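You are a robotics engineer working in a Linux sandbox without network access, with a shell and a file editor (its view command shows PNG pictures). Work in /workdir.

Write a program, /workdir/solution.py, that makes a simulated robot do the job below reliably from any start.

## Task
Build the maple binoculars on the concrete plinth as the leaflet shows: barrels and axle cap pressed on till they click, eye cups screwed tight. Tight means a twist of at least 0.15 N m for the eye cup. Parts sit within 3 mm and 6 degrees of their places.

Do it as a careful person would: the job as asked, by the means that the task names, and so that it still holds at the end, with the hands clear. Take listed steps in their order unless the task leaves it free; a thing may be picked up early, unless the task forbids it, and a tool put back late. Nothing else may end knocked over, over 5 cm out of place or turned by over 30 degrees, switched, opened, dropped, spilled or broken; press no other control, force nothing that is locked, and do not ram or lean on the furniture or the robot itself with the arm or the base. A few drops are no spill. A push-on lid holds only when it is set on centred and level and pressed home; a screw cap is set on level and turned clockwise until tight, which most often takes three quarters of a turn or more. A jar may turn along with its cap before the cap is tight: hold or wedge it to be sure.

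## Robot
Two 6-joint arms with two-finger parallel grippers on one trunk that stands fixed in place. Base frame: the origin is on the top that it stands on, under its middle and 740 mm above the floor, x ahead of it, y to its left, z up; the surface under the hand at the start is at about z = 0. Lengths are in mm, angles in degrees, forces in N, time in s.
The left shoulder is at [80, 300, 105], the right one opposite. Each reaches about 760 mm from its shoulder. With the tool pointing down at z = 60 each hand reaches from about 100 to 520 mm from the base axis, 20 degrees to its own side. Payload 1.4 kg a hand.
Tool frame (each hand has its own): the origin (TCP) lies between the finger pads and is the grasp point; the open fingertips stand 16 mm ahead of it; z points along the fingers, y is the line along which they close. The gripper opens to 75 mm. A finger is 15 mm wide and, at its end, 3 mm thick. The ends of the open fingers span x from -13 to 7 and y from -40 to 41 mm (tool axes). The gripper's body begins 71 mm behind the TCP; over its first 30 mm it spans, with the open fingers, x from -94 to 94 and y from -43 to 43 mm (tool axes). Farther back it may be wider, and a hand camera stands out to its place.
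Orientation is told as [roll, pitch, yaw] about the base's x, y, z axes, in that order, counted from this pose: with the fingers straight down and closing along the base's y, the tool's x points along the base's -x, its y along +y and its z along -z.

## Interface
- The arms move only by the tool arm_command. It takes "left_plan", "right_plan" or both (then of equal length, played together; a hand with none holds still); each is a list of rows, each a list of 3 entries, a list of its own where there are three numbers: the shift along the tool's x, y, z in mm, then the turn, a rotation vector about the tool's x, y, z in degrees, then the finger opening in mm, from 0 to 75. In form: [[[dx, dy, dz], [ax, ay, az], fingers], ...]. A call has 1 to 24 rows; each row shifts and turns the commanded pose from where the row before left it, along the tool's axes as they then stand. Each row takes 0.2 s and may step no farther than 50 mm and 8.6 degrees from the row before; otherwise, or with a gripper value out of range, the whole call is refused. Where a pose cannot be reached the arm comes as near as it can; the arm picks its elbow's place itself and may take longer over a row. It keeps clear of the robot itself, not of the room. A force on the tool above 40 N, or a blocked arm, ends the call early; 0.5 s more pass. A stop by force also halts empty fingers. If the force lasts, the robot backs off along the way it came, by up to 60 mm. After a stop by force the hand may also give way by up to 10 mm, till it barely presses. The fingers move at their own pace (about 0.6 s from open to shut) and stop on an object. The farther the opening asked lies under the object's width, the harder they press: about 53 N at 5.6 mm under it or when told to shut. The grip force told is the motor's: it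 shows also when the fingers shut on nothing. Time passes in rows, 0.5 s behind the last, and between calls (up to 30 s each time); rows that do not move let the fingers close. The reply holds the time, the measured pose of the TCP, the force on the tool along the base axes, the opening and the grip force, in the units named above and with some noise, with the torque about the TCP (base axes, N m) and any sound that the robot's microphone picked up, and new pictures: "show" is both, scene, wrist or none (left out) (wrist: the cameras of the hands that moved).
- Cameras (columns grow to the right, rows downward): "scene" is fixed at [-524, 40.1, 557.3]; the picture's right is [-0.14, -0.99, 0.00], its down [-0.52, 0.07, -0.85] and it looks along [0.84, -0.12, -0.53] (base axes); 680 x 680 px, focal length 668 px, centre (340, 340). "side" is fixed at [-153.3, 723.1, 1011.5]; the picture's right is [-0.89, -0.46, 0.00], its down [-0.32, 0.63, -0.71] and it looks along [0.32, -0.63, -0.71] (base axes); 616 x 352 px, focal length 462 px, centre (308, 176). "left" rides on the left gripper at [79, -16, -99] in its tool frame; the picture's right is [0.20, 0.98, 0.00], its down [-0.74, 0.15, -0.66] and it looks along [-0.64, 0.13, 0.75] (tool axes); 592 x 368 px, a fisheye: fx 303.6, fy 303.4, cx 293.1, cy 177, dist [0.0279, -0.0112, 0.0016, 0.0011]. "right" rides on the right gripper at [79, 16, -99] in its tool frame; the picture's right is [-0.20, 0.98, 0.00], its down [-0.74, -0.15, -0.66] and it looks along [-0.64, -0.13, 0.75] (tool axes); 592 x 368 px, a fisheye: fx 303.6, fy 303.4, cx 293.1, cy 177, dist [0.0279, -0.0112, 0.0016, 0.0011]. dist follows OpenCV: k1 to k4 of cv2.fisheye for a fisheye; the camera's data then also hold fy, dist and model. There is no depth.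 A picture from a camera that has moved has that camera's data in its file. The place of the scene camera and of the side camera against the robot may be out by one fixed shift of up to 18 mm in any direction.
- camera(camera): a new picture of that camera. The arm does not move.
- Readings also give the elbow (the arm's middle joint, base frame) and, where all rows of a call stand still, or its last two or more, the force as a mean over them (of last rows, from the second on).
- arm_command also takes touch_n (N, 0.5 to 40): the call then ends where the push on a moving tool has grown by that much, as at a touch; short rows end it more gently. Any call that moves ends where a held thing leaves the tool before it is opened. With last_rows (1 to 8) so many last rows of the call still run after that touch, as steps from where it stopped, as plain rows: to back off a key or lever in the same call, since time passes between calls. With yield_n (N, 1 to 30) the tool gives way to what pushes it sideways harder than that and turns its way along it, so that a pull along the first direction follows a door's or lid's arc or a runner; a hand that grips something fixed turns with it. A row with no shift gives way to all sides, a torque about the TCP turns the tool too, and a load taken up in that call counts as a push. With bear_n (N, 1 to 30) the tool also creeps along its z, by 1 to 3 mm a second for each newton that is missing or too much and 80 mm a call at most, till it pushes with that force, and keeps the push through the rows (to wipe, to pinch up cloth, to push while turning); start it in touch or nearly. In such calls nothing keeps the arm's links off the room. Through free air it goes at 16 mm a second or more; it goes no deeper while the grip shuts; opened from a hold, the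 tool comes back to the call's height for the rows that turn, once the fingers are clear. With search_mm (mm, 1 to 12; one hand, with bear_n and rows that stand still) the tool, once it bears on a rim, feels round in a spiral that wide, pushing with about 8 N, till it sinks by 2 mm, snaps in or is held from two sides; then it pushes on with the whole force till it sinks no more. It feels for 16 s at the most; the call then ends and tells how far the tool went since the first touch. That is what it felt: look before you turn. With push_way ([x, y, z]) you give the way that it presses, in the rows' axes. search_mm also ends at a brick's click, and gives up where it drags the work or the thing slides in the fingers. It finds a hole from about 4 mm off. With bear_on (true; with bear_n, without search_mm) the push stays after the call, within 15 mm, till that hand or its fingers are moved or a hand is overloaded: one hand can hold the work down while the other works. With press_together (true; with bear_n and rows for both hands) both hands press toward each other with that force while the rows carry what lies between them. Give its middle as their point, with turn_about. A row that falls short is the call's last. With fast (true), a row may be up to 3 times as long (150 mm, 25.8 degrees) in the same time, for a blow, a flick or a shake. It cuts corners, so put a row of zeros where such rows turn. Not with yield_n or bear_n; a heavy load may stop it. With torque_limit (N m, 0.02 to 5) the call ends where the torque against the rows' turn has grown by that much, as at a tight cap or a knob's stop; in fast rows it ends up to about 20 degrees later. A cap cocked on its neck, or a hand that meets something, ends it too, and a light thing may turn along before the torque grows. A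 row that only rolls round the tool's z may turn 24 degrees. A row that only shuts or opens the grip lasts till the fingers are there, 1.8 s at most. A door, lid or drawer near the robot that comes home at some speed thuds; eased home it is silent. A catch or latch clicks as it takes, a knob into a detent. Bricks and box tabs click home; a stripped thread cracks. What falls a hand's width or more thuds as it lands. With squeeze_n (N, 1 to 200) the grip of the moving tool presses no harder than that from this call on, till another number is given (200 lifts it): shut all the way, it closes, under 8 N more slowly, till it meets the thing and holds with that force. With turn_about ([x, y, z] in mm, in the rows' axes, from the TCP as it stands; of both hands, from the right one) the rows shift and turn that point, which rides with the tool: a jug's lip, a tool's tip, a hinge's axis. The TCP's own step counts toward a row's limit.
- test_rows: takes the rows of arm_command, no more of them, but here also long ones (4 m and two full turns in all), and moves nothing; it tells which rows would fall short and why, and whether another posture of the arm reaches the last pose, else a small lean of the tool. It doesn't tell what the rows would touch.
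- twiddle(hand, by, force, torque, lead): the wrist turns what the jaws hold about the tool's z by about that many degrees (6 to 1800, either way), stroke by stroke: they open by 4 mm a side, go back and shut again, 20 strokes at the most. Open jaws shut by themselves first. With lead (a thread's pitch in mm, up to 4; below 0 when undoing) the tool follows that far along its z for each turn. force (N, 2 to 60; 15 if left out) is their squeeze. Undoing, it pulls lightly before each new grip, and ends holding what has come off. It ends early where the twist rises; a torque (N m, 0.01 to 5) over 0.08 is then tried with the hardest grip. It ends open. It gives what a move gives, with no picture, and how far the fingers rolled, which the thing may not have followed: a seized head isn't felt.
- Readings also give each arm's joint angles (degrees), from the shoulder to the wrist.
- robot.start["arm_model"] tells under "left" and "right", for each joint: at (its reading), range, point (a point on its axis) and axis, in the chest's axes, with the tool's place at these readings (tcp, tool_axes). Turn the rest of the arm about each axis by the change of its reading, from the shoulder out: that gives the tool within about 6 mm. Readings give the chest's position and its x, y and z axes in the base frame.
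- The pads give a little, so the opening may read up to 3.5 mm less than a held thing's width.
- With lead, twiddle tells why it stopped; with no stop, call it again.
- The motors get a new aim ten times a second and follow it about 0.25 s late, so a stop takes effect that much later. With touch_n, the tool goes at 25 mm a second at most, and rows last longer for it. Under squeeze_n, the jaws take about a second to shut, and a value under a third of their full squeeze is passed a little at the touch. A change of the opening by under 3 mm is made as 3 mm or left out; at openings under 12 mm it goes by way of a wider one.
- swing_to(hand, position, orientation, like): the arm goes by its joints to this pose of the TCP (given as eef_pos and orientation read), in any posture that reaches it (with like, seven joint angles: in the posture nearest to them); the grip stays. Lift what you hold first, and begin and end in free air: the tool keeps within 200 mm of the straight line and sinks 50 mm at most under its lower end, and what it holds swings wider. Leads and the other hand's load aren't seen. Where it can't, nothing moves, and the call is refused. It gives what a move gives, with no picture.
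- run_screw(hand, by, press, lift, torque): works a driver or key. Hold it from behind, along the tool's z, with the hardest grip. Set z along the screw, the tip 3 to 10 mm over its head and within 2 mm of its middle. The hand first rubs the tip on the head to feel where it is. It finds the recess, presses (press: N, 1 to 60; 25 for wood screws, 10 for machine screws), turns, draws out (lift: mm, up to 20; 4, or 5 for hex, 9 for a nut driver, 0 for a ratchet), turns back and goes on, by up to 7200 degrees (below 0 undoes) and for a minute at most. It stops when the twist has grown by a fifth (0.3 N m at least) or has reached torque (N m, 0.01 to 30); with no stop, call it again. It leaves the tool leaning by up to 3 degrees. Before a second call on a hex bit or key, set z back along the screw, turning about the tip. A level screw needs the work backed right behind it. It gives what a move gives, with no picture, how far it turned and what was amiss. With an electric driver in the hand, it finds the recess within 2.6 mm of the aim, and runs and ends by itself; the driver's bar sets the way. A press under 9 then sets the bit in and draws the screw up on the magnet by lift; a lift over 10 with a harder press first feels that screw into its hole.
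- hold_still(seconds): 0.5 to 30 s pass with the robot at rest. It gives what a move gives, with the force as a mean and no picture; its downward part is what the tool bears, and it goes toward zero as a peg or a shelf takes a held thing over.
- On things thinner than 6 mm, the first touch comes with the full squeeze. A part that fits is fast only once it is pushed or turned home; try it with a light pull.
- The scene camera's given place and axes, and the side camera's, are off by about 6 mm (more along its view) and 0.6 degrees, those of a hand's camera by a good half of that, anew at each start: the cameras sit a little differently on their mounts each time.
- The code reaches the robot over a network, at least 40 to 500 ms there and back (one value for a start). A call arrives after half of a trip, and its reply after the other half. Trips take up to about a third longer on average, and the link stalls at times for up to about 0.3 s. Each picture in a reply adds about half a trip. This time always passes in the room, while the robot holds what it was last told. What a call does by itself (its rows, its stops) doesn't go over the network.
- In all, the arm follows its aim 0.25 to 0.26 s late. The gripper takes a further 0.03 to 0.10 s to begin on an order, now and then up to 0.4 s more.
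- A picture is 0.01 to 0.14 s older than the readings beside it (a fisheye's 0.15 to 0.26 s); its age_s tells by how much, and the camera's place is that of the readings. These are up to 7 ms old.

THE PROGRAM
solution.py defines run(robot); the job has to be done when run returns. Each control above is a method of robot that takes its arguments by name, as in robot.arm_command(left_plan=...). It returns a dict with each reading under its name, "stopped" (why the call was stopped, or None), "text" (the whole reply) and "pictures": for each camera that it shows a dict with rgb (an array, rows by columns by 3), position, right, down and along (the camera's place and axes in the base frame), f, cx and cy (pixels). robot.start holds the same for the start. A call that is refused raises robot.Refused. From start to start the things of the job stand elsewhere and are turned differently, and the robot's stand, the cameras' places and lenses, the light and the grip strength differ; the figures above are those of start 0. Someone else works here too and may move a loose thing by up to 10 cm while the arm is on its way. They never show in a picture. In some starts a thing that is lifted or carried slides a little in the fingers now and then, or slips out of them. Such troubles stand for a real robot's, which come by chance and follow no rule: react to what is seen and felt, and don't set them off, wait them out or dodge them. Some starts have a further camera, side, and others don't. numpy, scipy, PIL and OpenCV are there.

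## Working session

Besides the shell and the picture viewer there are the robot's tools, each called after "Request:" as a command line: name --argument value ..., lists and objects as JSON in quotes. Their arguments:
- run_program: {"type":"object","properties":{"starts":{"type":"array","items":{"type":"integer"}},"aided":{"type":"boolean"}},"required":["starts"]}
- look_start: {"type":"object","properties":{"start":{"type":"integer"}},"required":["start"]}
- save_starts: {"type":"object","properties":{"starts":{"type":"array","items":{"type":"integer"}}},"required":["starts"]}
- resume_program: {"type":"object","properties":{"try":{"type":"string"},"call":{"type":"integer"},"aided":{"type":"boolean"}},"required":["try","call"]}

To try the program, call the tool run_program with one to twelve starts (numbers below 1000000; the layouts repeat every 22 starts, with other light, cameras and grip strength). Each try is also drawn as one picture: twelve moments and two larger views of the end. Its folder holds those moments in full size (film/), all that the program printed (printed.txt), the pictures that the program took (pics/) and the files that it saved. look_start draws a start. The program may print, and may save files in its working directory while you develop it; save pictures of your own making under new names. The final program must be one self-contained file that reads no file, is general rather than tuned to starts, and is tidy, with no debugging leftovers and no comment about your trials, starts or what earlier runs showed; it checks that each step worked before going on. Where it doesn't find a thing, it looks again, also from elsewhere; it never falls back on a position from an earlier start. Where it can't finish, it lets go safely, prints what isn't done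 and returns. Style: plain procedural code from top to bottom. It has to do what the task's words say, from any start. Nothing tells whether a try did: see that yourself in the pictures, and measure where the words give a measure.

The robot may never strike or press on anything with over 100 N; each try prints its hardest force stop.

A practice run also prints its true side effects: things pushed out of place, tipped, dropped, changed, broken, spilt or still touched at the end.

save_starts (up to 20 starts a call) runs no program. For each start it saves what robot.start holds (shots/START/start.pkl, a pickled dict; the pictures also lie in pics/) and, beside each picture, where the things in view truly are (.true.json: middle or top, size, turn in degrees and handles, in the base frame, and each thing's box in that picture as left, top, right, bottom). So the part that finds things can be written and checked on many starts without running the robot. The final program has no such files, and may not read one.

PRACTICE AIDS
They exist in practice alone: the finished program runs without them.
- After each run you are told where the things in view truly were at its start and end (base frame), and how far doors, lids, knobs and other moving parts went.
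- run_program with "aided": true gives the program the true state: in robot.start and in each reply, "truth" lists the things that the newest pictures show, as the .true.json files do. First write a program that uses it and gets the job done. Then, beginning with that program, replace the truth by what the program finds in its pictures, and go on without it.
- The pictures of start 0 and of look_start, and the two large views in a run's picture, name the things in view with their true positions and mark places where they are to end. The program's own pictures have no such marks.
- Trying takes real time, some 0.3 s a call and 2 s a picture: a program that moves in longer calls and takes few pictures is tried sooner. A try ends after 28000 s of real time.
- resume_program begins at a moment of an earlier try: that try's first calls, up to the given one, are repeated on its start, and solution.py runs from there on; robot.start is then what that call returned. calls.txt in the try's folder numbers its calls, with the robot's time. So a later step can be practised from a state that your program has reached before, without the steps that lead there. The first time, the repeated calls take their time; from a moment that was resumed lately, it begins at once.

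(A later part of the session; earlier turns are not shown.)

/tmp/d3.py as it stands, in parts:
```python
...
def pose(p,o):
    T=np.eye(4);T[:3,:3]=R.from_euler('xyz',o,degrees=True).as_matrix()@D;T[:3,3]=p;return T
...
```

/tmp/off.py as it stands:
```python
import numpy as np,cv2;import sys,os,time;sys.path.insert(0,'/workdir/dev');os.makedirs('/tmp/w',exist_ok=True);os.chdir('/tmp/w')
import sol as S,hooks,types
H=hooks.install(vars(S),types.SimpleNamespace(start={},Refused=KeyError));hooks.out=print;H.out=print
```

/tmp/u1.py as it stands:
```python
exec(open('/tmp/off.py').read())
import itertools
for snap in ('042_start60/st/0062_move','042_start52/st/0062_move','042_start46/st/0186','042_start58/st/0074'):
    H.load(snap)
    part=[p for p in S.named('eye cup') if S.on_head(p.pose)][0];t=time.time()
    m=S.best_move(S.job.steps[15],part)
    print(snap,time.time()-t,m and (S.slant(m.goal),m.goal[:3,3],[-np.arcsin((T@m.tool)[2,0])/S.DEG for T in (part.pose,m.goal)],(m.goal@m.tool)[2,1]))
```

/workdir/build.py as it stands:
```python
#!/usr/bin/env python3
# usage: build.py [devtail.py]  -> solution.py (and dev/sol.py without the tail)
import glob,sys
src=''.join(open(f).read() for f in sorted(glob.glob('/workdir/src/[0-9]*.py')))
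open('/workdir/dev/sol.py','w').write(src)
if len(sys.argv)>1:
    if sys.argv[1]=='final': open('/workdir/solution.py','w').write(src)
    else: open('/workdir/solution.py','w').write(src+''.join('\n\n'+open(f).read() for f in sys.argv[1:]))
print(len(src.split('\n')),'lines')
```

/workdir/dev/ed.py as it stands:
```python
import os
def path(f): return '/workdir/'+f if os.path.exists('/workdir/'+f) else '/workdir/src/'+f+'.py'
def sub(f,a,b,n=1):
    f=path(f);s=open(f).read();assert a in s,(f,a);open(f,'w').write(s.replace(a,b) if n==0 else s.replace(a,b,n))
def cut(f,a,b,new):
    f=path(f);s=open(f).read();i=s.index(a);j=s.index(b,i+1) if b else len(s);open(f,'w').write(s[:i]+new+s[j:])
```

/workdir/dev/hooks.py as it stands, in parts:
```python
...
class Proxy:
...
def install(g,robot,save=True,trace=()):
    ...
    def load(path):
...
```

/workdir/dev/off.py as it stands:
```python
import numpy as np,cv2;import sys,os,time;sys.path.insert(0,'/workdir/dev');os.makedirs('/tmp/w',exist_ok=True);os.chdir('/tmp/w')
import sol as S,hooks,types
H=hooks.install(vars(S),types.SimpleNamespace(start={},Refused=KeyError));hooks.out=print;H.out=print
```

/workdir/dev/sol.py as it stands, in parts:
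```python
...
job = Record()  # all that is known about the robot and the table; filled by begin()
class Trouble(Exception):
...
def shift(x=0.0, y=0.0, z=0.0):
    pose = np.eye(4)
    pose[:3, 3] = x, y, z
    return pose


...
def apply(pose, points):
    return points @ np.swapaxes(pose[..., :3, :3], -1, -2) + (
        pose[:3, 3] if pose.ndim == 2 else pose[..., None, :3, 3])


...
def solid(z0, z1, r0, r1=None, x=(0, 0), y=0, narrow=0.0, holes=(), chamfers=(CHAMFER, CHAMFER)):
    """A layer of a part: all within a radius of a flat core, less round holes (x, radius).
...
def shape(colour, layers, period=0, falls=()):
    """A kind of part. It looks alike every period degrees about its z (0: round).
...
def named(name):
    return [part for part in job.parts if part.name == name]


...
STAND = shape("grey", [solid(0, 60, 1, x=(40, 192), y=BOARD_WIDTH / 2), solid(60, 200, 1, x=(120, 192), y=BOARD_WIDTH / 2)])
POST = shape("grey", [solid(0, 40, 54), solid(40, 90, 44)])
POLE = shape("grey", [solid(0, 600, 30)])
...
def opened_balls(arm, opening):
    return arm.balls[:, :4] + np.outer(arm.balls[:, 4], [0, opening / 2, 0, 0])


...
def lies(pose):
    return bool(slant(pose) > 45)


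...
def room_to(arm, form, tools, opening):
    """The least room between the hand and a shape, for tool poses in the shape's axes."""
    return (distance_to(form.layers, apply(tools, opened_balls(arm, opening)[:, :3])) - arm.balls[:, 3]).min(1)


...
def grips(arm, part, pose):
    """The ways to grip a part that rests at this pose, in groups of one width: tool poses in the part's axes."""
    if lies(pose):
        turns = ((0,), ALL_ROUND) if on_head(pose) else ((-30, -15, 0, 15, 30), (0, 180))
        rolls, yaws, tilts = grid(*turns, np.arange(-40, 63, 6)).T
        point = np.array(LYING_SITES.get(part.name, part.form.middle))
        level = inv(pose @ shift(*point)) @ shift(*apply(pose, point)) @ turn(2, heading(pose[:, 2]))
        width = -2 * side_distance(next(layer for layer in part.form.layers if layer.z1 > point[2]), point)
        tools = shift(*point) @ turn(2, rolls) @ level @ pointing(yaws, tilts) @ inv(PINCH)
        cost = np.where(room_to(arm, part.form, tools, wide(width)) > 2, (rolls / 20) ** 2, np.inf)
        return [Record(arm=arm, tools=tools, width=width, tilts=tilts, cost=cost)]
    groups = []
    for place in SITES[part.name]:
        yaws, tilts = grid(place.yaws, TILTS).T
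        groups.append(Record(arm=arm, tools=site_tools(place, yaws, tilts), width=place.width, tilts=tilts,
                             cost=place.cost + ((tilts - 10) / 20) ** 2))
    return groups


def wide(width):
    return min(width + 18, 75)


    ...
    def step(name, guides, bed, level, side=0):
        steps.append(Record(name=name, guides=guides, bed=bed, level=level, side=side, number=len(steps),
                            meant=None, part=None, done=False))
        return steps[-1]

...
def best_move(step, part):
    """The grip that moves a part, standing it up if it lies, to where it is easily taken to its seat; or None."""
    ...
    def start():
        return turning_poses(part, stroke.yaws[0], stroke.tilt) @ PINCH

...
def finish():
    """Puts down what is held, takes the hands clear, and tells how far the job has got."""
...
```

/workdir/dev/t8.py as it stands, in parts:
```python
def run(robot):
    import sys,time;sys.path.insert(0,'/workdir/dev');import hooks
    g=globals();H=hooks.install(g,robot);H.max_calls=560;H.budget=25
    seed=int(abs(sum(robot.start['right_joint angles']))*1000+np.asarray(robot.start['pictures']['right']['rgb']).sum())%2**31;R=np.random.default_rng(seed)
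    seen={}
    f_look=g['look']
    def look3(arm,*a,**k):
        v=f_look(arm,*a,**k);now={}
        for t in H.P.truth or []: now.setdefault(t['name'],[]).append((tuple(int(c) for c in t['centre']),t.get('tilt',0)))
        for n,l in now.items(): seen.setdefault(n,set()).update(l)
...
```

View /workdir/v/a.png

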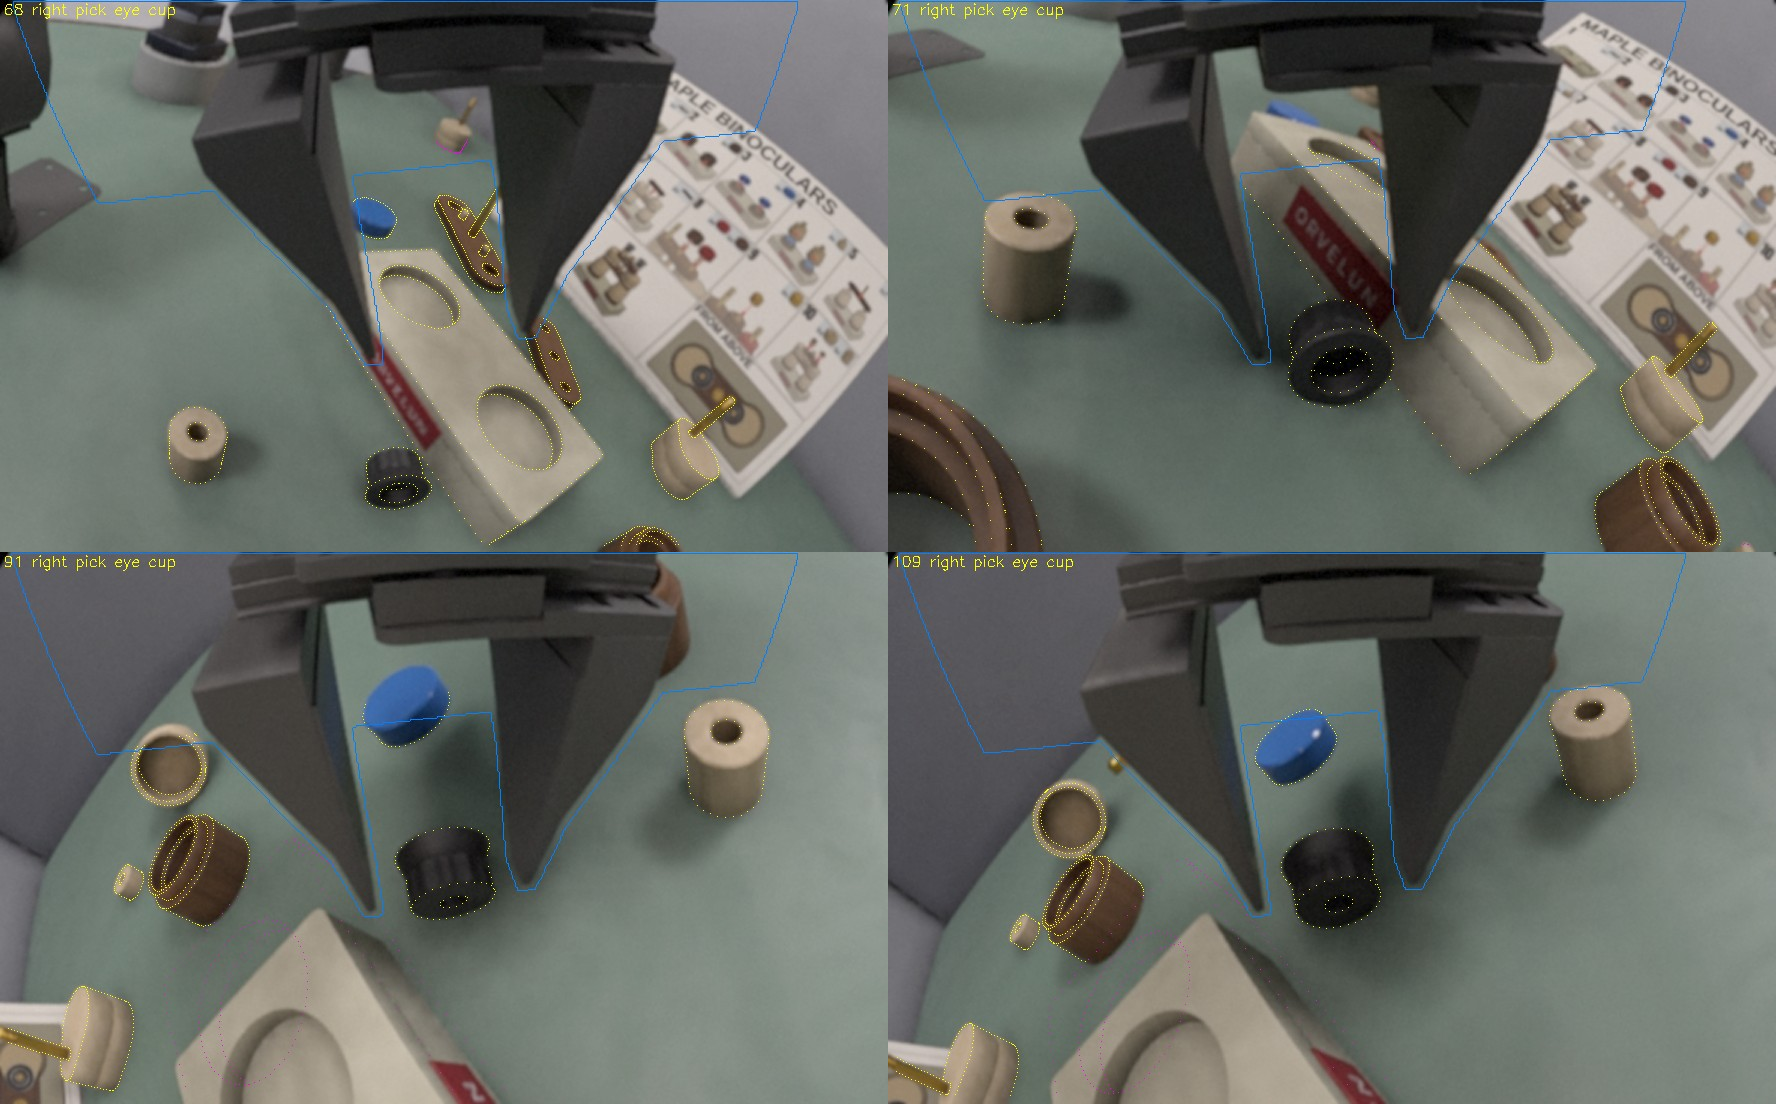

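```bash
cd /workdir; cat > /tmp/u2.py <<'EOF'
exec(open('/tmp/off.py').read())
for snap in ('042_start55/st/0065_move','042_start55/st/0084_move','042_start55/st/0104_move','042_start55/st/0134_move'):
    H.load(snap)
    part=[p for p in S.named('eye cup') if S.lies(p.pose)][0];t=time.time()
    m=S.best_move(S.job.steps[15],part)
    if m:
        b=S.opened_balls(m.arm,S.wide(m.width));print(snap,'lowest',(S.apply(part.pose@m.tool,b[:,:3])[:,2]-b[:,3]).min(),'at goal',(S.apply(m.goal@m.tool,b[:,:3])[:,2]-b[:,3]).min(),'roll',np.arcsin((part.pose@m.tool)[2,1])/S.DEG)
EOF
python3 /tmp/u2.py
```

```text
[65] best_move -> cost 20.8 onward 5.1
042_start55/st/0065_move lowest -4.688876946419519 at goal -4.688876946419519 roll -29.704969430293854
[84] best_move -> cost 18.9 onward 5.2
042_start55/st/0084_move lowest -4.710561663092527 at goal -4.710561663092527 roll 29.80038051983221
[104] best_move -> cost 24.5 onward 5.5
042_start55/st/0104_move lowest -4.951044706001525 at goal -4.951044706001525 roll 29.794819953336585
[134] best_move -> cost 13.3 onward 4.6
042_start55/st/0134_move lowest 4.64612610523964 at goal -0.05645898691750362 roll 2.477618665538318e-16
```

```bash
cd /workdir; cat > /tmp/e1.py <<'EOF'
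import sys;sys.path.insert(0,'/workdir/dev')
from ed import *
sub('7_hand','''        cost = np.where(room_to(arm, part.form, tools, wide(width)) > 2, (rolls / 20) ** 2, np.inf)
        return [Record(arm=arm, tools=tools, width=width, tilts=tilts, cost=cost)]''','''        clear = (room_to(arm, part.form, tools, wide(width)) > 2) & (room_to(arm, TABLE, pose @ tools, wide(width)) > -1)
        return [Record(arm=arm, tools=tools, width=width, tilts=tilts, cost=np.where(clear, (rolls / 20) ** 2, np.inf))]''')
sub('5_move','''POST = shape(''','''TABLE = Record(layers=[solid(-100, 0, 2000)])
POST = shape(''')
EOF
python3 /tmp/e1.py; ./build.py; python3 /tmp/u2.py; python3 /tmp/u1.py | grep best_move; cat dev/t7.py; cat dev/t8.py | sed -n 18,24p
```

```text
2625 lines
[65] best_move -> None
[84] best_move -> None
[104] best_move -> None
[134] best_move -> cost 13.3 onward 4.6
042_start55/st/0134_move lowest 4.64612610523964 at goal -0.05645898691750362 roll 2.477618665538318e-16
[62] best_move -> cost 9.0 onward 5.2
[62] best_move -> cost 9.5 onward 5.8
[186] best_move -> cost 9.7 onward 5.3
[74] best_move -> cost 12.0 onward 6.9
_run=run
def run(robot):
    import sys,time;sys.path.insert(0,'/workdir/dev');import hooks
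    g=globals();H=hooks.install(g,robot);H.max_calls=1800;H.budget=16
    seed=int(abs(sum(robot.start['right_joint angles']))*1000+np.asarray(robot.start['pictures']['right']['rgb']).sum())%2**31;R=np.random.default_rng(seed)
    F=Record(bias=None,drop=set(R.choice([0,2,6,7,9,10,11,12,13,14,15],1,replace=False)));H.say('FAULTS',F.drop)
    f_seat,f_engage,f_put=seat,engage,put_on
    def seat2(step):
        p,d=f_seat(step);return (p if F.bias is None else shift(*F.bias)@p),d
    def engage2(arm,step,spin):
        if R.random()<(0.1 if step.number<9 else 0.25):
            a=R.uniform(0,6.28);F.bias=R.uniform(1.4,2.0)*np.array([np.cos(a),np.sin(a)]);H.say('BIAS',F.bias)
        try: return f_engage(arm,step,spin)
        finally: F.bias=None
    def put2(arm,step):
        if step.number in F.drop:
            F.drop.discard(step.number);H.say('DROP',step.name,'from',world_pose(held_by(arm))[:3,3]);set_fingers(arm,min(arm.width+8,75));set_fingers(arm,0)
        return f_put(arm,step)
    g.update(seat=seat2,engage=engage2,put_on=put2)
    try: _run(H.P)
    except hooks.Budget as e: print(e)
    except Exception: hooks.out(hooks.traceback.format_exc());print(hooks.traceback.format_exc()[-160:])
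    H.snap('end');H.finish()
    try:
        begin(H.P);survey();job.base=Record(part=named("plinth")[0]);job.steps=leaflet_steps(job.base)
        for number in list(R.permutation([6,7]))+list(R.permutation([0,15,16,12,1,2,9,13,10,8])):
            step=job.steps[number]
            try:
                grip=cheapest(grip_for(step,p,p.pose) for p in loose(step))
                if not grip: H.say('SKIP',step.name);continue
```

```bash
cd /workdir; cat > dev/t10.py <<'EOF'
_run=run
def run(robot):
    import sys,time;sys.path.insert(0,'/workdir/dev');import hooks
    g=globals();H=hooks.install(g,robot);H.max_calls=1900;H.budget=16
    seed=int(abs(sum(robot.start['right_joint angles']))*1000+np.asarray(robot.start['pictures']['right']['rgb']).sum())%2**31;R=np.random.default_rng(seed)
    F=Record(todo=True);f_put=put_on
    def put2(arm,step):
        if step.number==0 and F.todo:
            F.todo=False;a=R.uniform(0,6.28);d=R.uniform(20,100)*np.array([np.cos(a),np.sin(a)]);job.base.part.pose=shift(*d)@job.base.part.pose;H.say('PLINTH SHIFT',d)
        return f_put(arm,step)
    g.update(put_on=put2)
    try: _run(H.P)
    except hooks.Budget as e: print(e)
    except Exception: hooks.out(hooks.traceback.format_exc());print(hooks.traceback.format_exc()[-160:])
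    H.snap('end');H.finish()
EOF
./build.py dev/t10.py; df -h /workdir | tail -1
```

```text
2625 lines
/dev/vda        252G   48G   34G  60% /
```

Request:
run_program --starts '[66,67,68,69,70,71,72,73,74,75,76,77]' --aided true

```text
start 66: the program ran to its end; ended at 1883 s after 1071 calls; force stops 0; side effects: none; picture: runs/043_start66/film.png
truly, at the start (base frame, mm): concrete plinth middle [227.0, -72.0, 16.0], turned 133.0 degrees; axle bridge middle [331.0, -27.0, 37.0], turned 118.0 degrees; eyepiece yoke middle [378.0, -261.0, 6.0], turned 28.0 degrees; lens hood middle [64.0, -147.0, 17.0], turned 147.0 degrees; objective lens middle [195.0, 225.0, 8.0], turned -170.0 degrees; prism housing middle [111.0, 93.0, 39.0], turned 2.0 degrees; lens hood middle [280.0, -325.0, 17.0], turned -99.0 degrees; objective lens middle [231.0, -438.0, 8.0], turned 91.0 degrees; prism housing middle [718.0, -339.0, 39.0], turned -155.0 degrees; long eyepiece middle [94.0, -82.0, 13.0], turned 119.0 degrees; short eyepiece middle [495.0, -250.0, 7.0], turned 10.0 degrees; dioptre ring middle [553.0, -333.0, 6.0], turned -95.0 degrees; focus ring middle [233.0, 161.0, 7.0], turned 14.0 degrees; maple barrel middle [181.0, -192.0, 24.0], turned 156.0 degrees; eye cup middle [-13.0, 186.0, 9.0], turned -147.0 degrees; maple barrel middle [703.0, -218.0, 24.0], turned 10.0 degrees
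truly, at the end (base frame, mm): concrete plinth middle [227.0, -72.0, 16.0], turned 133.0 degrees; axle bridge middle [226.0, -73.0, 137.0], turned 133.0 degrees; eyepiece yoke middle [226.0, -73.0, 147.0], turned 135.0 degrees; lens hood middle [191.0, -35.0, 39.0], turned 142.0 degrees; objective lens middle [191.0, -35.0, 56.0], turned 87.0 degrees; prism housing middle [257.0, -106.0, 149.0], turned -49.0 degrees; lens hood middle [262.0, -111.0, 39.0], turned 9.0 degrees; objective lens middle [261.0, -110.0, 56.0], turned -118.0 degrees; prism housing middle [195.0, -40.0, 149.0], turned 129.0 degrees; long eyepiece middle [248.0, -95.0, 166.0], turned 179.0 degrees; short eyepiece middle [204.0, -50.0, 172.0], turned 104.0 degrees; dioptre ring middle [204.0, -51.0, 159.0], turned 10.0 degrees; focus ring middle [227.0, -73.0, 159.0], turned -80.0 degrees; maple barrel middle [191.0, -35.0, 86.0], turned -177.0 degrees; eye cup middle [204.0, -50.0, 188.0], turned -35.0 degrees; maple barrel middle [262.0, -111.0, 86.0], turned -89.0 degrees
129 Trying again: the barrel is not where it was.
171 Trying again: the plinth is not where it was.
1071 The binoculars are built.
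calls 1071 looks 254 real 2859 cpu 86 []

start 67: the program ran to its end; ended at 1836 s after 980 calls; force stops 0; side effects: none; picture: runs/043_start67/film.png
truly, at the start (base frame, mm): concrete plinth middle [375.0, -214.0, 16.0], turned -47.0 degrees; axle bridge middle [146.0, -5.0, 37.0], turned -45.0 degrees; eyepiece yoke middle [267.0, -102.0, 6.0], turned 16.0 degrees; lens hood middle [182.0, -181.0, 17.0], turned 85.0 degrees; objective lens middle [239.0, -315.0, 8.0], turned -160.0 degrees; prism housing middle [196.0, 150.0, 39.0], turned 116.0 degrees; lens hood middle [356.0, -362.0, 17.0], turned -100.0 degrees; objective lens middle [656.0, -438.0, 8.0], turned 179.0 degrees; prism housing middle [432.0, -437.0, 39.0], turned -148.0 degrees; long eyepiece middle [180.0, 43.0, 13.0], turned -77.0 degrees; short eyepiece middle [620.0, -323.0, 7.0], turned 87.0 degrees; dioptre ring middle [477.0, -199.0, 6.0], turned 118.0 degrees; focus ring middle [69.0, -152.0, 7.0], turned 12.0 degrees; maple barrel middle [271.0, 74.0, 24.0], turned 138.0 degrees; eye cup middle [329.0, 0.0, 9.0], turned -151.0 degrees; maple barrel middle [508.0, -294.0, 24.0], turned -128.0 degrees
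truly, at the end (base frame, mm): concrete plinth middle [375.0, -214.0, 16.0], turned -47.0 degrees; axle bridge middle [376.0, -214.0, 137.0], turned 133.0 degrees; eyepiece yoke middle [376.0, -214.0, 148.0], turned -46.0 degrees; lens hood middle [340.0, -175.0, 39.0], turned 135.0 degrees; objective lens middle [340.0, -176.0, 56.0], turned 148.0 degrees; prism housing middle [406.0, -248.0, 149.0], turned -52.0 degrees; lens hood middle [410.0, -252.0, 39.0], turned -149.0 degrees; objective lens middle [411.0, -252.0, 56.0], turned -149.0 degrees; prism housing middle [345.0, -180.0, 149.0], turned 130.0 degrees; long eyepiece middle [354.0, -191.0, 166.0], turned -177.0 degrees; short eyepiece middle [398.0, -237.0, 172.0], turned 84.0 degrees; dioptre ring middle [398.0, -237.0, 159.0], turned 113.0 degrees; focus ring middle [376.0, -214.0, 160.0], turned 10.0 degrees; maple barrel middle [410.0, -252.0, 86.0], turned 46.0 degrees; eye cup middle [354.0, -190.0, 188.0], turned 20.0 degrees; maple barrel middle [341.0, -175.0, 86.0], turned -101.0 degrees
110 Trying again: the plinth is not where it was.
980 The binoculars are built.
calls 980 looks 243 real 2821 cpu 81 []

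start 68: the program ran to its end; ended at 2279 s after 1428 calls; force stops 0; side effects: none; picture: runs/043_start68/film.png
truly, at the start (base frame, mm): concrete plinth middle [259.0, -258.0, 16.0], turned 140.0 degrees; axle bridge middle [440.0, -168.0, 37.0], turned 137.0 degrees; eyepiece yoke middle [413.0, -326.0, 6.0], turned -99.0 degrees; lens hood middle [123.0, -128.0, 17.0], turned -124.0 degrees; objective lens middle [163.0, -11.0, 8.0], turned 131.0 degrees; prism housing middle [314.0, 43.0, 39.0], turned 45.0 degrees; lens hood middle [605.0, -496.0, 17.0], turned 62.0 degrees; objective lens middle [699.0, -513.0, 8.0], turned -18.0 degrees; prism housing middle [611.0, -335.0, 39.0], turned 131.0 degrees; long eyepiece middle [347.0, -13.0, 13.0], turned 164.0 degrees; short eyepiece middle [757.0, -323.0, 7.0], turned 80.0 degrees; dioptre ring middle [546.0, -307.0, 6.0], turned -1.0 degrees; focus ring middle [205.0, 78.0, 7.0], turned 15.0 degrees; maple barrel middle [295.0, -123.0, 24.0], turned 132.0 degrees; eye cup middle [279.0, 200.0, 9.0], turned -178.0 degrees; maple barrel middle [232.0, -409.0, 24.0], turned -20.0 degrees
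truly, at the end (base frame, mm): concrete plinth middle [259.0, -258.0, 16.0], turned 139.0 degrees; axle bridge middle [259.0, -258.0, 137.0], turned 139.0 degrees; eyepiece yoke middle [259.0, -258.0, 148.0], turned 140.0 degrees; lens hood middle [298.0, -292.0, 39.0], turned 176.0 degrees; objective lens middle [298.0, -292.0, 56.0], turned 49.0 degrees; prism housing middle [294.0, -288.0, 149.0], turned -44.0 degrees; lens hood middle [220.0, -224.0, 39.0], turned 4.0 degrees; objective lens middle [221.0, -224.0, 56.0], turned 63.0 degrees; prism housing middle [225.0, -228.0, 149.0], turned 135.0 degrees; long eyepiece middle [284.0, -279.0, 166.0], turned 98.0 degrees; short eyepiece middle [235.0, -237.0, 172.0], turned 106.0 degrees; dioptre ring middle [235.0, -238.0, 159.0], turned -24.0 degrees; focus ring middle [259.0, -258.0, 160.0], turned -74.0 degrees; maple barrel middle [220.0, -224.0, 86.0], turned -149.0 degrees; eye cup middle [235.0, -237.0, 188.0], turned -117.0 degrees; maple barrel middle [298.0, -292.0, 86.0], turned 149.0 degrees
161 Trying again: the plinth is not where it was.
483 Trying again: the lens hood does not go on.
1428 The binoculars are built.
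calls 1428 looks 359 real 3317 cpu 103 []

start 69: the program ran to its end; ended at 1186 s after 776 calls; force stops 0; side effects: bn yoke is still touched; picture: runs/043_start69/film.png
truly, at the start (base frame, mm): concrete plinth middle [358.0, -205.0, 16.0], turned 122.0 degrees; axle bridge middle [426.0, -83.0, 37.0], turned 161.0 degrees; eyepiece yoke middle [623.0, -346.0, 6.0], turned 51.0 degrees; lens hood middle [271.0, -36.0, 17.0], turned -114.0 degrees; objective lens middle [123.0, 66.0, 8.0], turned -177.0 degrees; prism housing middle [176.0, -117.0, 39.0], turned -170.0 degrees; lens hood middle [222.0, -290.0, 17.0], turned -151.0 degrees; objective lens middle [404.0, -378.0, 8.0], turned 74.0 degrees; prism housing middle [725.0, -298.0, 39.0], turned 38.0 degrees; long eyepiece middle [231.0, 83.0, 13.0], turned 25.0 degrees; short eyepiece middle [600.0, -249.0, 7.0], turned -68.0 degrees; dioptre ring middle [509.0, -286.0, 6.0], turned 28.0 degrees; focus ring middle [160.0, 195.0, 7.0], turned 38.0 degrees; maple barrel middle [349.0, 139.0, 24.0], turned -145.0 degrees; eye cup middle [354.0, 15.0, 9.0], turned 113.0 degrees; maple barrel middle [512.0, -517.0, 24.0], turned -168.0 degrees
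truly, at the end (base frame, mm): concrete plinth middle [359.0, -205.0, 16.0], turned 122.0 degrees; axle bridge middle [361.0, -206.0, 138.0], turned 122.0 degrees; eyepiece yoke middle [373.0, -206.0, 359.0], turned -44.0 degrees; lens hood middle [331.0, -162.0, 39.0], turned 165.0 degrees; objective lens middle [332.0, -163.0, 56.0], turned 121.0 degrees; prism housing middle [385.0, -245.0, 149.0], turned -59.0 degrees; lens hood middle [387.0, -250.0, 39.0], turned -71.0 degrees; objective lens middle [387.0, -251.0, 56.0], turned 94.0 degrees; prism housing middle [337.0, -167.0, 150.0], turned 124.0 degrees; long eyepiece middle [231.0, 83.0, 13.0], turned 25.0 degrees; short eyepiece middle [600.0, -249.0, 7.0], turned -68.0 degrees; dioptre ring middle [509.0, -286.0, 6.0], turned 28.0 degrees; focus ring middle [160.0, 195.0, 7.0], turned 38.0 degrees; maple barrel middle [332.0, -162.0, 86.0], turned -67.0 degrees; eye cup middle [354.0, 15.0, 9.0], turned 113.0 degrees; maple barrel middle [387.0, -250.0, 86.0], turned -93.0 degrees
123 Trying again: the plinth is not where it was.
547 Trying again: the yoke sticks on its way down.
748 Trying again: the yoke sticks on its way down.
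751 Trying again: there is no place to put the yoke down.
753 Trying again: there is no place to put the yoke down.
755 Trying again: there is no place to put the yoke down.
757 Trying again: there is no place to put the yoke down.
759 Trying again: there is no place to put the yoke down.
761 Trying again: there is no place to put the yoke down.
763 Trying again: there is no place to put the yoke down.
766 Trying again: there is no place to put the yoke down.
768 Trying again: there is no place to put the yoke down.
770 Trying again: there is no place to put the yoke down.
770 Stopping: too many tries have failed.
772 The hands are not clear yet: there is no place to put the yoke down.
774 The hands are not clear yet: there is no place to put the yoke down.
776 The hands are not clear yet: there is no place to put the yoke down.
776 Not done: yoke, focus ring, dioptre ring, axle cap, long eyepiece, short eyepiece, eye cup, eye cup.
calls 776 looks 216 real 1665 cpu 82 []

start 70: the program ran to its end; ended at 1733 s after 1024 calls; force stops 0; side effects: none; picture: runs/043_start70/film.png
truly, at the start (base frame, mm): concrete plinth middle [376.0, -221.0, 16.0], turned -45.0 degrees; axle bridge middle [398.0, -21.0, 37.0], turned -60.0 degrees; eyepiece yoke middle [759.0, -472.0, 6.0], turned 163.0 degrees; lens hood middle [534.0, -232.0, 17.0], turned -112.0 degrees; objective lens middle [151.0, -212.0, 8.0], turned -78.0 degrees; prism housing middle [208.0, 0.0, 39.0], turned 61.0 degrees; lens hood middle [588.0, -340.0, 17.0], turned 40.0 degrees; objective lens middle [760.0, -277.0, 8.0], turned -135.0 degrees; prism housing middle [262.0, -299.0, 39.0], turned -179.0 degrees; long eyepiece middle [315.0, -54.0, 13.0], turned -163.0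 degrees; short eyepiece middle [585.0, -424.0, 7.0], turned -142.0 degrees; dioptre ring middle [450.0, -348.0, 6.0], turned 169.0 degrees; focus ring middle [254.0, -87.0, 7.0], turned 3.0 degrees; maple barrel middle [126.0, 96.0, 24.0], turned 139.0 degrees; eye cup middle [110.0, -7.0, 9.0], turned -71.0 degrees; maple barrel middle [313.0, -371.0, 24.0], turned 53.0 degrees
truly, at the end (base frame, mm): concrete plinth middle [376.0, -221.0, 16.0], turned -46.0 degrees; axle bridge middle [376.0, -220.0, 137.0], turned 134.0 degrees; eyepiece yoke middle [376.0, -220.0, 147.0], turned 135.0 degrees; lens hood middle [412.0, -258.0, 39.0], turned -62.0 degrees; objective lens middle [341.0, -182.0, 56.0], turned -109.0 degrees; prism housing middle [407.0, -253.0, 149.0], turned -51.0 degrees; lens hood middle [340.0, -182.0, 39.0], turned 91.0 degrees; objective lens middle [412.0, -258.0, 56.0], turned -79.0 degrees; prism housing middle [345.0, -187.0, 149.0], turned 131.0 degrees; long eyepiece middle [354.0, -198.0, 166.0], turned 112.0 degrees; dioptre ring middle [399.0, -243.0, 159.0], turned 124.0 degrees; focus ring middle [376.0, -220.0, 159.0], turned -22.0 degrees; maple barrel middle [412.0, -258.0, 86.0], turned -40.0 degrees; eye cup middle [354.0, -197.0, 188.0], turned -18.0 degrees; maple barrel middle [340.0, -182.0, 86.0], turned -150.0 degrees; eye cup middle [398.0, -243.0, 188.0], turned -90.0 degrees
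155 Trying again: the plinth is not where it was.
1024 The binoculars are built.
calls 1024 looks 259 real 2821 cpu 92 []

start 71: the program ran to its end; ended at 1656 s after 967 calls; force stops 0; side effects: none; picture: runs/043_start71/film.png
truly, at the start (base frame, mm): concrete plinth middle [359.0, -176.0, 16.0], turned -121.0 degrees; axle bridge middle [446.0, -51.0, 37.0], turned 128.0 degrees; eyepiece yoke middle [461.0, -230.0, 6.0], turned 55.0 degrees; lens hood middle [323.0, 192.0, 17.0], turned -96.0 degrees; objective lens middle [226.0, 29.0, 8.0], turned 18.0 degrees; prism housing middle [131.0, 80.0, 39.0], turned 70.0 degrees; lens hood middle [396.0, -549.0, 17.0], turned 10.0 degrees; objective lens middle [493.0, -432.0, 8.0], turned -20.0 degrees; prism housing middle [574.0, -237.0, 39.0], turned 32.0 degrees; long eyepiece middle [322.0, 41.0, 13.0], turned 84.0 degrees; short eyepiece middle [625.0, -411.0, 7.0], turned 65.0 degrees; dioptre ring middle [507.0, -330.0, 6.0], turned 138.0 degrees; focus ring middle [244.0, -307.0, 7.0], turned -56.0 degrees; maple barrel middle [260.0, -88.0, 24.0], turned 110.0 degrees; eye cup middle [124.0, -135.0, 9.0], turned 175.0 degrees; maple barrel middle [344.0, -380.0, 24.0], turned -61.0 degrees
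truly, at the end (base frame, mm): concrete plinth middle [359.0, -176.0, 16.0], turned -121.0 degrees; axle bridge middle [360.0, -177.0, 137.0], turned -120.0 degrees; eyepiece yoke middle [360.0, -177.0, 148.0], turned 61.0 degrees; lens hood middle [333.0, -221.0, 39.0], turned 124.0 degrees; objective lens middle [386.0, -132.0, 56.0], turned -24.0 degrees; prism housing middle [336.0, -216.0, 149.0], turned -124.0 degrees; lens hood middle [386.0, -132.0, 39.0], turned 8.0 degrees; objective lens middle [333.0, -221.0, 56.0], turned 2.0 degrees; prism housing middle [383.0, -138.0, 149.0], turned 56.0 degrees; long eyepiece middle [375.0, -149.0, 166.0], turned 65.0 degrees; short eyepiece middle [344.0, -204.0, 172.0], turned 108.0 degrees; dioptre ring middle [344.0, -204.0, 159.0], turned -179.0 degrees; focus ring middle [360.0, -176.0, 160.0], turned 67.0 degrees; maple barrel middle [386.0, -132.0, 86.0], turned 163.0 degrees; eye cup middle [344.0, -204.0, 188.0], turned 169.0 degrees; maple barrel middle [333.0, -221.0, 86.0], turned -141.0 degrees
128 Trying again: the plinth is not where it was.
967 The binoculars are built.
calls 967 looks 242 real 2712 cpu 81 []

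start 72: the program ran to its end; ended at 1749 s after 971 calls; force stops 0; side effects: none; picture: runs/043_start72/film.png
truly, at the start (base frame, mm): concrete plinth middle [372.0, -174.0, 16.0], turned -44.0 degrees; axle bridge middle [471.0, -102.0, 37.0], turned 117.0 degrees; eyepiece yoke middle [589.0, -241.0, 6.0], turned 37.0 degrees; lens hood middle [245.0, -81.0, 17.0], turned -60.0 degrees; objective lens middle [276.0, 92.0, 8.0], turned -25.0 degrees; prism housing middle [84.0, 91.0, 39.0], turned -100.0 degrees; lens hood middle [243.0, -328.0, 17.0], turned -111.0 degrees; objective lens middle [652.0, -428.0, 8.0], turned 111.0 degrees; prism housing middle [742.0, -455.0, 39.0], turned -62.0 degrees; long eyepiece middle [318.0, 45.0, 13.0], turned 167.0 degrees; short eyepiece middle [503.0, -474.0, 7.0], turned -33.0 degrees; dioptre ring middle [277.0, -399.0, 6.0], turned 88.0 degrees; focus ring middle [274.0, -10.0, 7.0], turned 25.0 degrees; maple barrel middle [127.0, -23.0, 24.0], turned -160.0 degrees; eye cup middle [86.0, -110.0, 9.0], turned 103.0 degrees; maple barrel middle [165.0, -257.0, 24.0], turned 149.0 degrees
truly, at the end (base frame, mm): concrete plinth middle [372.0, -174.0, 16.0], turned -44.0 degrees; axle bridge middle [373.0, -173.0, 138.0], turned 136.0 degrees; eyepiece yoke middle [373.0, -173.0, 148.0], turned -42.0 degrees; lens hood middle [334.0, -138.0, 39.0], turned -126.0 degrees; objective lens middle [335.0, -138.0, 56.0], turned -91.0 degrees; prism housing middle [340.0, -141.0, 149.0], turned 133.0 degrees; lens hood middle [409.0, -210.0, 39.0], turned -153.0 degrees; objective lens middle [409.0, -210.0, 56.0], turned 167.0 degrees; prism housing middle [405.0, -205.0, 149.0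], turned -49.0 degrees; long eyepiece middle [350.0, -152.0, 166.0], turned 86.0 degrees; short eyepiece middle [397.0, -195.0, 172.0], turned 1.0 degrees; dioptre ring middle [397.0, -195.0, 159.0], turned 23.0 degrees; focus ring middle [373.0, -173.0, 160.0], turned -59.0 degrees; maple barrel middle [409.0, -210.0, 86.0], turned -36.0 degrees; eye cup middle [397.0, -195.0, 188.0], turned 110.0 degrees; maple barrel middle [335.0, -137.0, 86.0], turned 115.0 degrees
62 Trying again: the barrel is not where it was.
103 Trying again: the plinth is not where it was.
971 The binoculars are built.
calls 971 looks 239 real 2635 cpu 83 []

start 73: the program ran to its end; ended at 2449 s after 1125 calls; force stops 0; side effects: none; picture: runs/043_start73/film.png
truly, at the start (base frame, mm): concrete plinth middle [386.0, 168.0, 16.0], turned -8.0 degrees; axle bridge middle [456.0, 317.0, 37.0], turned -75.0 degrees; eyepiece yoke middle [344.0, -215.0, 6.0], turned -41.0 degrees; lens hood middle [295.0, 302.0, 17.0], turned -5.0 degrees; objective lens middle [190.0, 169.0, 8.0], turned 170.0 degrees; prism housing middle [298.0, 396.0, 39.0], turned -138.0 degrees; lens hood middle [114.0, -23.0, 17.0], turned -105.0 degrees; objective lens middle [119.0, 88.0, 8.0], turned -139.0 degrees; prism housing middle [442.0, -42.0, 39.0], turned 51.0 degrees; long eyepiece middle [602.0, 504.0, 13.0], turned -57.0 degrees; short eyepiece middle [438.0, -258.0, 7.0], turned 5.0 degrees; dioptre ring middle [455.0, 73.0, 6.0], turned 4.0 degrees; focus ring middle [491.0, 492.0, 7.0], turned 109.0 degrees; maple barrel middle [386.0, 557.0, 24.0], turned -131.0 degrees; eye cup middle [408.0, 449.0, 9.0], turned 151.0 degrees; maple barrel middle [306.0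, -79.0, 24.0], turned -162.0 degrees
truly, at the end (base frame, mm): concrete plinth middle [386.0, 168.0, 16.0], turned -9.0 degrees; axle bridge middle [386.0, 168.0, 137.0], turned -8.0 degrees; eyepiece yoke middle [386.0, 169.0, 148.0], turned 173.0 degrees; lens hood middle [335.0, 176.0, 39.0], turned -93.0 degrees; objective lens middle [335.0, 177.0, 56.0], turned -117.0 degrees; prism housing middle [341.0, 175.0, 149.0], turned 168.0 degrees; lens hood middle [437.0, 161.0, 39.0], turned -2.0 degrees; objective lens middle [437.0, 161.0, 56.0], turned -27.0 degrees; prism housing middle [431.0, 161.0, 149.0], turned -13.0 degrees; long eyepiece middle [355.0, 172.0, 166.0], turned -1.0 degrees; short eyepiece middle [418.0, 164.0, 172.0], turned 176.0 degrees; dioptre ring middle [418.0, 164.0, 159.0], turned -4.0 degrees; focus ring middle [386.0, 168.0, 160.0], turned 81.0 degrees; maple barrel middle [437.0, 161.0, 86.0], turned -8.0 degrees; eye cup middle [418.0, 164.0, 188.0], turned -85.0 degrees; maple barrel middle [335.0, 176.0, 86.0], turned 63.0 degrees
132 Trying again: the plinth is not where it was.
188 Trying again: the lens hood is not where it was.
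336 Trying again: the left arm was stopped on its way.
338 Trying again: the barrel has slipped out.
695 Trying again: the long eyepiece sticks on its way down.
1125 The binoculars are built.
calls 1125 looks 280 real 3391 cpu 85 ['#336 stopped in row 6 (left hand): the held thing left the tool; the c']

start 74: the program ran to its end; ended at 1666 s after 982 calls; force stops 0; side effects: none; picture: runs/043_start74/film.png
truly, at the start (base frame, mm): concrete plinth middle [338.0, -200.0, 16.0], turned -107.0 degrees; axle bridge middle [478.0, -258.0, 37.0], turned -89.0 degrees; eyepiece yoke middle [508.0, -525.0, 6.0], turned 140.0 degrees; lens hood middle [453.0, 84.0, 17.0], turned -95.0 degrees; objective lens middle [264.0, -18.0, 8.0], turned 65.0 degrees; prism housing middle [579.0, 75.0, 39.0], turned 61.0 degrees; lens hood middle [320.0, -406.0, 17.0], turned 44.0 degrees; objective lens middle [113.0, -579.0, 8.0], turned 149.0 degrees; prism housing middle [408.0, -555.0, 39.0], turned 154.0 degrees; long eyepiece middle [379.0, 198.0, 13.0], turned 105.0 degrees; short eyepiece middle [314.0, -497.0, 7.0], turned -103.0 degrees; dioptre ring middle [201.0, -264.0, 6.0], turned 131.0 degrees; focus ring middle [456.0, 243.0, 7.0], turned -129.0 degrees; maple barrel middle [416.0, -36.0, 24.0], turned -88.0 degrees; eye cup middle [220.0, -125.0, 9.0], turned 61.0 degrees; maple barrel middle [193.0, -453.0, 24.0], turned 145.0 degrees
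truly, at the end (base frame, mm): concrete plinth middle [338.0, -200.0, 16.0], turned -107.0 degrees; axle bridge middle [338.0, -201.0, 137.0], turned -107.0 degrees; eyepiece yoke middle [339.0, -201.0, 148.0], turned -106.0 degrees; lens hood middle [323.0, -250.0, 39.0], turned -164.0 degrees; objective lens middle [323.0, -250.0, 56.0], turned -4.0 degrees; prism housing middle [325.0, -244.0, 149.0], turned -111.0 degrees; lens hood middle [354.0, -151.0, 39.0], turned 96.0 degrees; objective lens middle [354.0, -150.0, 56.0], turned -120.0 degrees; prism housing middle [352.0, -157.0, 149.0], turned 70.0 degrees; long eyepiece middle [347.0, -170.0, 166.0], turned 96.0 degrees; short eyepiece middle [330.0, -231.0, 172.0], turned -88.0 degrees; dioptre ring middle [330.0, -231.0, 159.0], turned -114.0 degrees; focus ring middle [339.0, -201.0, 160.0], turned -37.0 degrees; maple barrel middle [354.0, -151.0, 86.0], turned -77.0 degrees; eye cup middle [330.0, -231.0, 188.0], turned -159.0 degrees; maple barrel middle [323.0, -250.0, 86.0], turned 110.0 degrees
128 Trying again: the plinth is not where it was.
982 The binoculars are built.
calls 982 looks 249 real 2709 cpu 86 []

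start 75: the program ran to its end; ended at 1596 s after 951 calls; force stops 0; side effects: none; picture: runs/043_start75/film.png
truly, at the start (base frame, mm): concrete plinth middle [298.0, -125.0, 16.0], turned -88.0 degrees; axle bridge middle [416.0, -18.0, 37.0], turned 83.0 degrees; eyepiece yoke middle [416.0, -178.0, 6.0], turned -88.0 degrees; lens hood middle [131.0, -14.0, 17.0], turned 30.0 degrees; objective lens middle [283.0, 53.0, 8.0], turned -167.0 degrees; prism housing middle [436.0, 231.0, 39.0], turned 166.0 degrees; lens hood middle [138.0, -139.0, 17.0], turned -56.0 degrees; objective lens middle [186.0, -282.0, 8.0], turned -150.0 degrees; prism housing middle [267.0, -284.0, 39.0], turned 95.0 degrees; long eyepiece middle [217.0, 204.0, 13.0], turned 43.0 degrees; short eyepiece middle [460.0, -460.0, 7.0], turned 70.0 degrees; dioptre ring middle [498.0, -352.0, 6.0], turned -89.0 degrees; focus ring middle [459.0, 114.0, 7.0], turned -157.0 degrees; maple barrel middle [342.0, 319.0, 24.0], turned -69.0 degrees; eye cup middle [252.0, 120.0, 9.0], turned -127.0 degrees; maple barrel middle [380.0, -340.0, 24.0], turned -153.0 degrees
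truly, at the end (base frame, mm): concrete plinth middle [298.0, -125.0, 16.0], turned -88.0 degrees; axle bridge middle [299.0, -125.0, 137.0], turned 92.0 degrees; eyepiece yoke middle [299.0, -125.0, 148.0], turned -87.0 degrees; lens hood middle [300.0, -177.0, 39.0], turned 2.0 degrees; objective lens middle [297.0, -73.0, 56.0], turned -174.0 degrees; prism housing middle [300.0, -171.0, 149.0], turned -93.0 degrees; lens hood middle [297.0, -73.0, 39.0], turned -22.0 degrees; objective lens middle [301.0, -176.0, 56.0], turned -98.0 degrees; prism housing middle [298.0, -79.0, 149.0], turned 89.0 degrees; long eyepiece middle [298.0, -94.0, 166.0], turned 56.0 degrees; short eyepiece middle [300.0, -157.0, 172.0], turned 141.0 degrees; dioptre ring middle [301.0, -157.0, 159.0], turned -15.0 degrees; focus ring middle [300.0, -125.0, 160.0], turned -124.0 degrees; maple barrel middle [300.0, -177.0, 86.0], turned 102.0 degrees; eye cup middle [301.0, -157.0, 188.0], turned -82.0 degrees; maple barrel middle [297.0, -73.0, 86.0], turned -64.0 degrees
106 Trying again: the plinth is not where it was.
951 The binoculars are built.
calls 951 looks 238 real 2650 cpu 84 []

start 76: the program ran to its end; ended at 2063 s after 978 calls; force stops 0; side effects: none; picture: runs/043_start76/film.png
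truly, at the start (base frame, mm): concrete plinth middle [317.0, -218.0, 16.0], turned -94.0 degrees; axle bridge middle [412.0, -80.0, 37.0], turned -90.0 degrees; eyepiece yoke middle [470.0, -4.0, 6.0], turned -97.0 degrees; lens hood middle [231.0, -50.0, 17.0], turned 51.0 degrees; objective lens middle [319.0, 267.0, 8.0], turned 32.0 degrees; prism housing middle [100.0, -48.0, 39.0], turned -85.0 degrees; lens hood middle [342.0, -586.0, 17.0], turned -65.0 degrees; objective lens middle [223.0, -397.0, 8.0], turned -90.0 degrees; prism housing middle [407.0, -371.0, 39.0], turned -65.0 degrees; long eyepiece middle [164.0, -134.0, 13.0], turned 57.0 degrees; short eyepiece middle [481.0, -297.0, 7.0], turned -162.0 degrees; dioptre ring middle [271.0, -460.0, 6.0], turned -38.0 degrees; focus ring middle [494.0, 94.0, 7.0], turned -106.0 degrees; maple barrel middle [455.0, -225.0, 24.0], turned -99.0 degrees; eye cup middle [260.0, 63.0, 9.0], turned -176.0 degrees; maple barrel middle [170.0, -256.0, 24.0], turned 54.0 degrees
truly, at the end (base frame, mm): concrete plinth middle [317.0, -218.0, 16.0], turned -94.0 degrees; axle bridge middle [317.0, -217.0, 137.0], turned -93.0 degrees; eyepiece yoke middle [318.0, -218.0, 148.0], turned -91.0 degrees; lens hood middle [315.0, -270.0, 39.0], turned 96.0 degrees; objective lens middle [321.0, -165.0, 56.0], turned 132.0 degrees; prism housing middle [315.0, -263.0, 149.0], turned -96.0 degrees; lens hood middle [320.0, -166.0, 39.0], turned 5.0 degrees; objective lens middle [315.0, -269.0, 56.0], turned -2.0 degrees; prism housing middle [320.0, -172.0, 149.0], turned 84.0 degrees; long eyepiece middle [318.0, -186.0, 166.0], turned 129.0 degrees; short eyepiece middle [317.0, -249.0, 172.0], turned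 -156.0 degrees; dioptre ring middle [317.0, -249.0, 159.0], turned 110.0 degrees; focus ring middle [318.0, -218.0, 160.0], turned -96.0 degrees; maple barrel middle [315.0, -269.0, 86.0], turned -142.0 degrees; eye cup middle [318.0, -186.0, 188.0], turned -27.0 degrees; maple barrel middle [320.0, -166.0, 86.0], turned -113.0 degrees
51 Trying again: the lens is not where it was.
140 Trying again: the plinth is not where it was.
978 The binoculars are built.
calls 978 looks 243 real 3059 cpu 82 []

start 77: the program ran to its end; ended at 2069 s after 1022 calls; force stops 0; side effects: none; picture: runs/043_start77/film.png
truly, at the start (base frame, mm): concrete plinth middle [363.0, -217.0, 16.0], turned -43.0 degrees; axle bridge middle [360.0, -16.0, 37.0], turned -63.0 degrees; eyepiece yoke middle [447.0, -142.0, 6.0], turned 104.0 degrees; lens hood middle [282.0, -407.0, 17.0], turned -143.0 degrees; objective lens middle [269.0, -76.0, 8.0], turned -94.0 degrees; prism housing middle [300.0, 262.0, 39.0], turned -99.0 degrees; lens hood middle [501.0, -314.0, 17.0], turned -54.0 degrees; objective lens middle [385.0, -395.0, 8.0], turned 39.0 degrees; prism housing middle [574.0, -200.0, 39.0], turned -80.0 degrees; long eyepiece middle [256.0, -330.0, 13.0], turned 41.0 degrees; short eyepiece middle [626.0, -313.0, 7.0], turned -152.0 degrees; dioptre ring middle [496.0, -439.0, 6.0], turned -112.0 degrees; focus ring middle [106.0, -20.0, 7.0], turned 106.0 degrees; maple barrel middle [86.0, 111.0, 24.0], turned 80.0 degrees; eye cup middle [144.0, -88.0, 9.0], turned -77.0 degrees; maple barrel middle [602.0, -413.0, 24.0], turned -43.0 degrees
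truly, at the end (base frame, mm): concrete plinth middle [363.0, -216.0, 16.0], turned -43.0 degrees; axle bridge middle [363.0, -216.0, 137.0], turned 138.0 degrees; eyepiece yoke middle [363.0, -216.0, 148.0], turned -40.0 degrees; lens hood middle [324.0, -181.0, 39.0], turned -148.0 degrees; objective lens middle [325.0, -181.0, 56.0], turned -158.0 degrees; prism housing middle [329.0, -185.0, 149.0], turned 135.0 degrees; lens hood middle [401.0, -251.0, 39.0], turned 20.0 degrees; objective lens middle [401.0, -252.0, 56.0], turned 92.0 degrees; prism housing middle [397.0, -247.0, 149.0], turned -47.0 degrees; long eyepiece middle [339.0, -195.0, 166.0], turned -41.0 degrees; dioptre ring middle [387.0, -237.0, 159.0], turned -93.0 degrees; focus ring middle [363.0, -216.0, 160.0], turned -101.0 degrees; maple barrel middle [401.0, -252.0, 86.0], turned -30.0 degrees; eye cup middle [387.0, -237.0, 188.0], turned -45.0 degrees; maple barrel middle [324.0, -181.0, 86.0], turned -71.0 degrees; eye cup middle [339.0, -195.0, 188.0], turned 111.0 degrees
184 Trying again: the plinth is not where it was.
1022 The binoculars are built.
calls 1022 looks 258 real 2962 cpu 87 []
```

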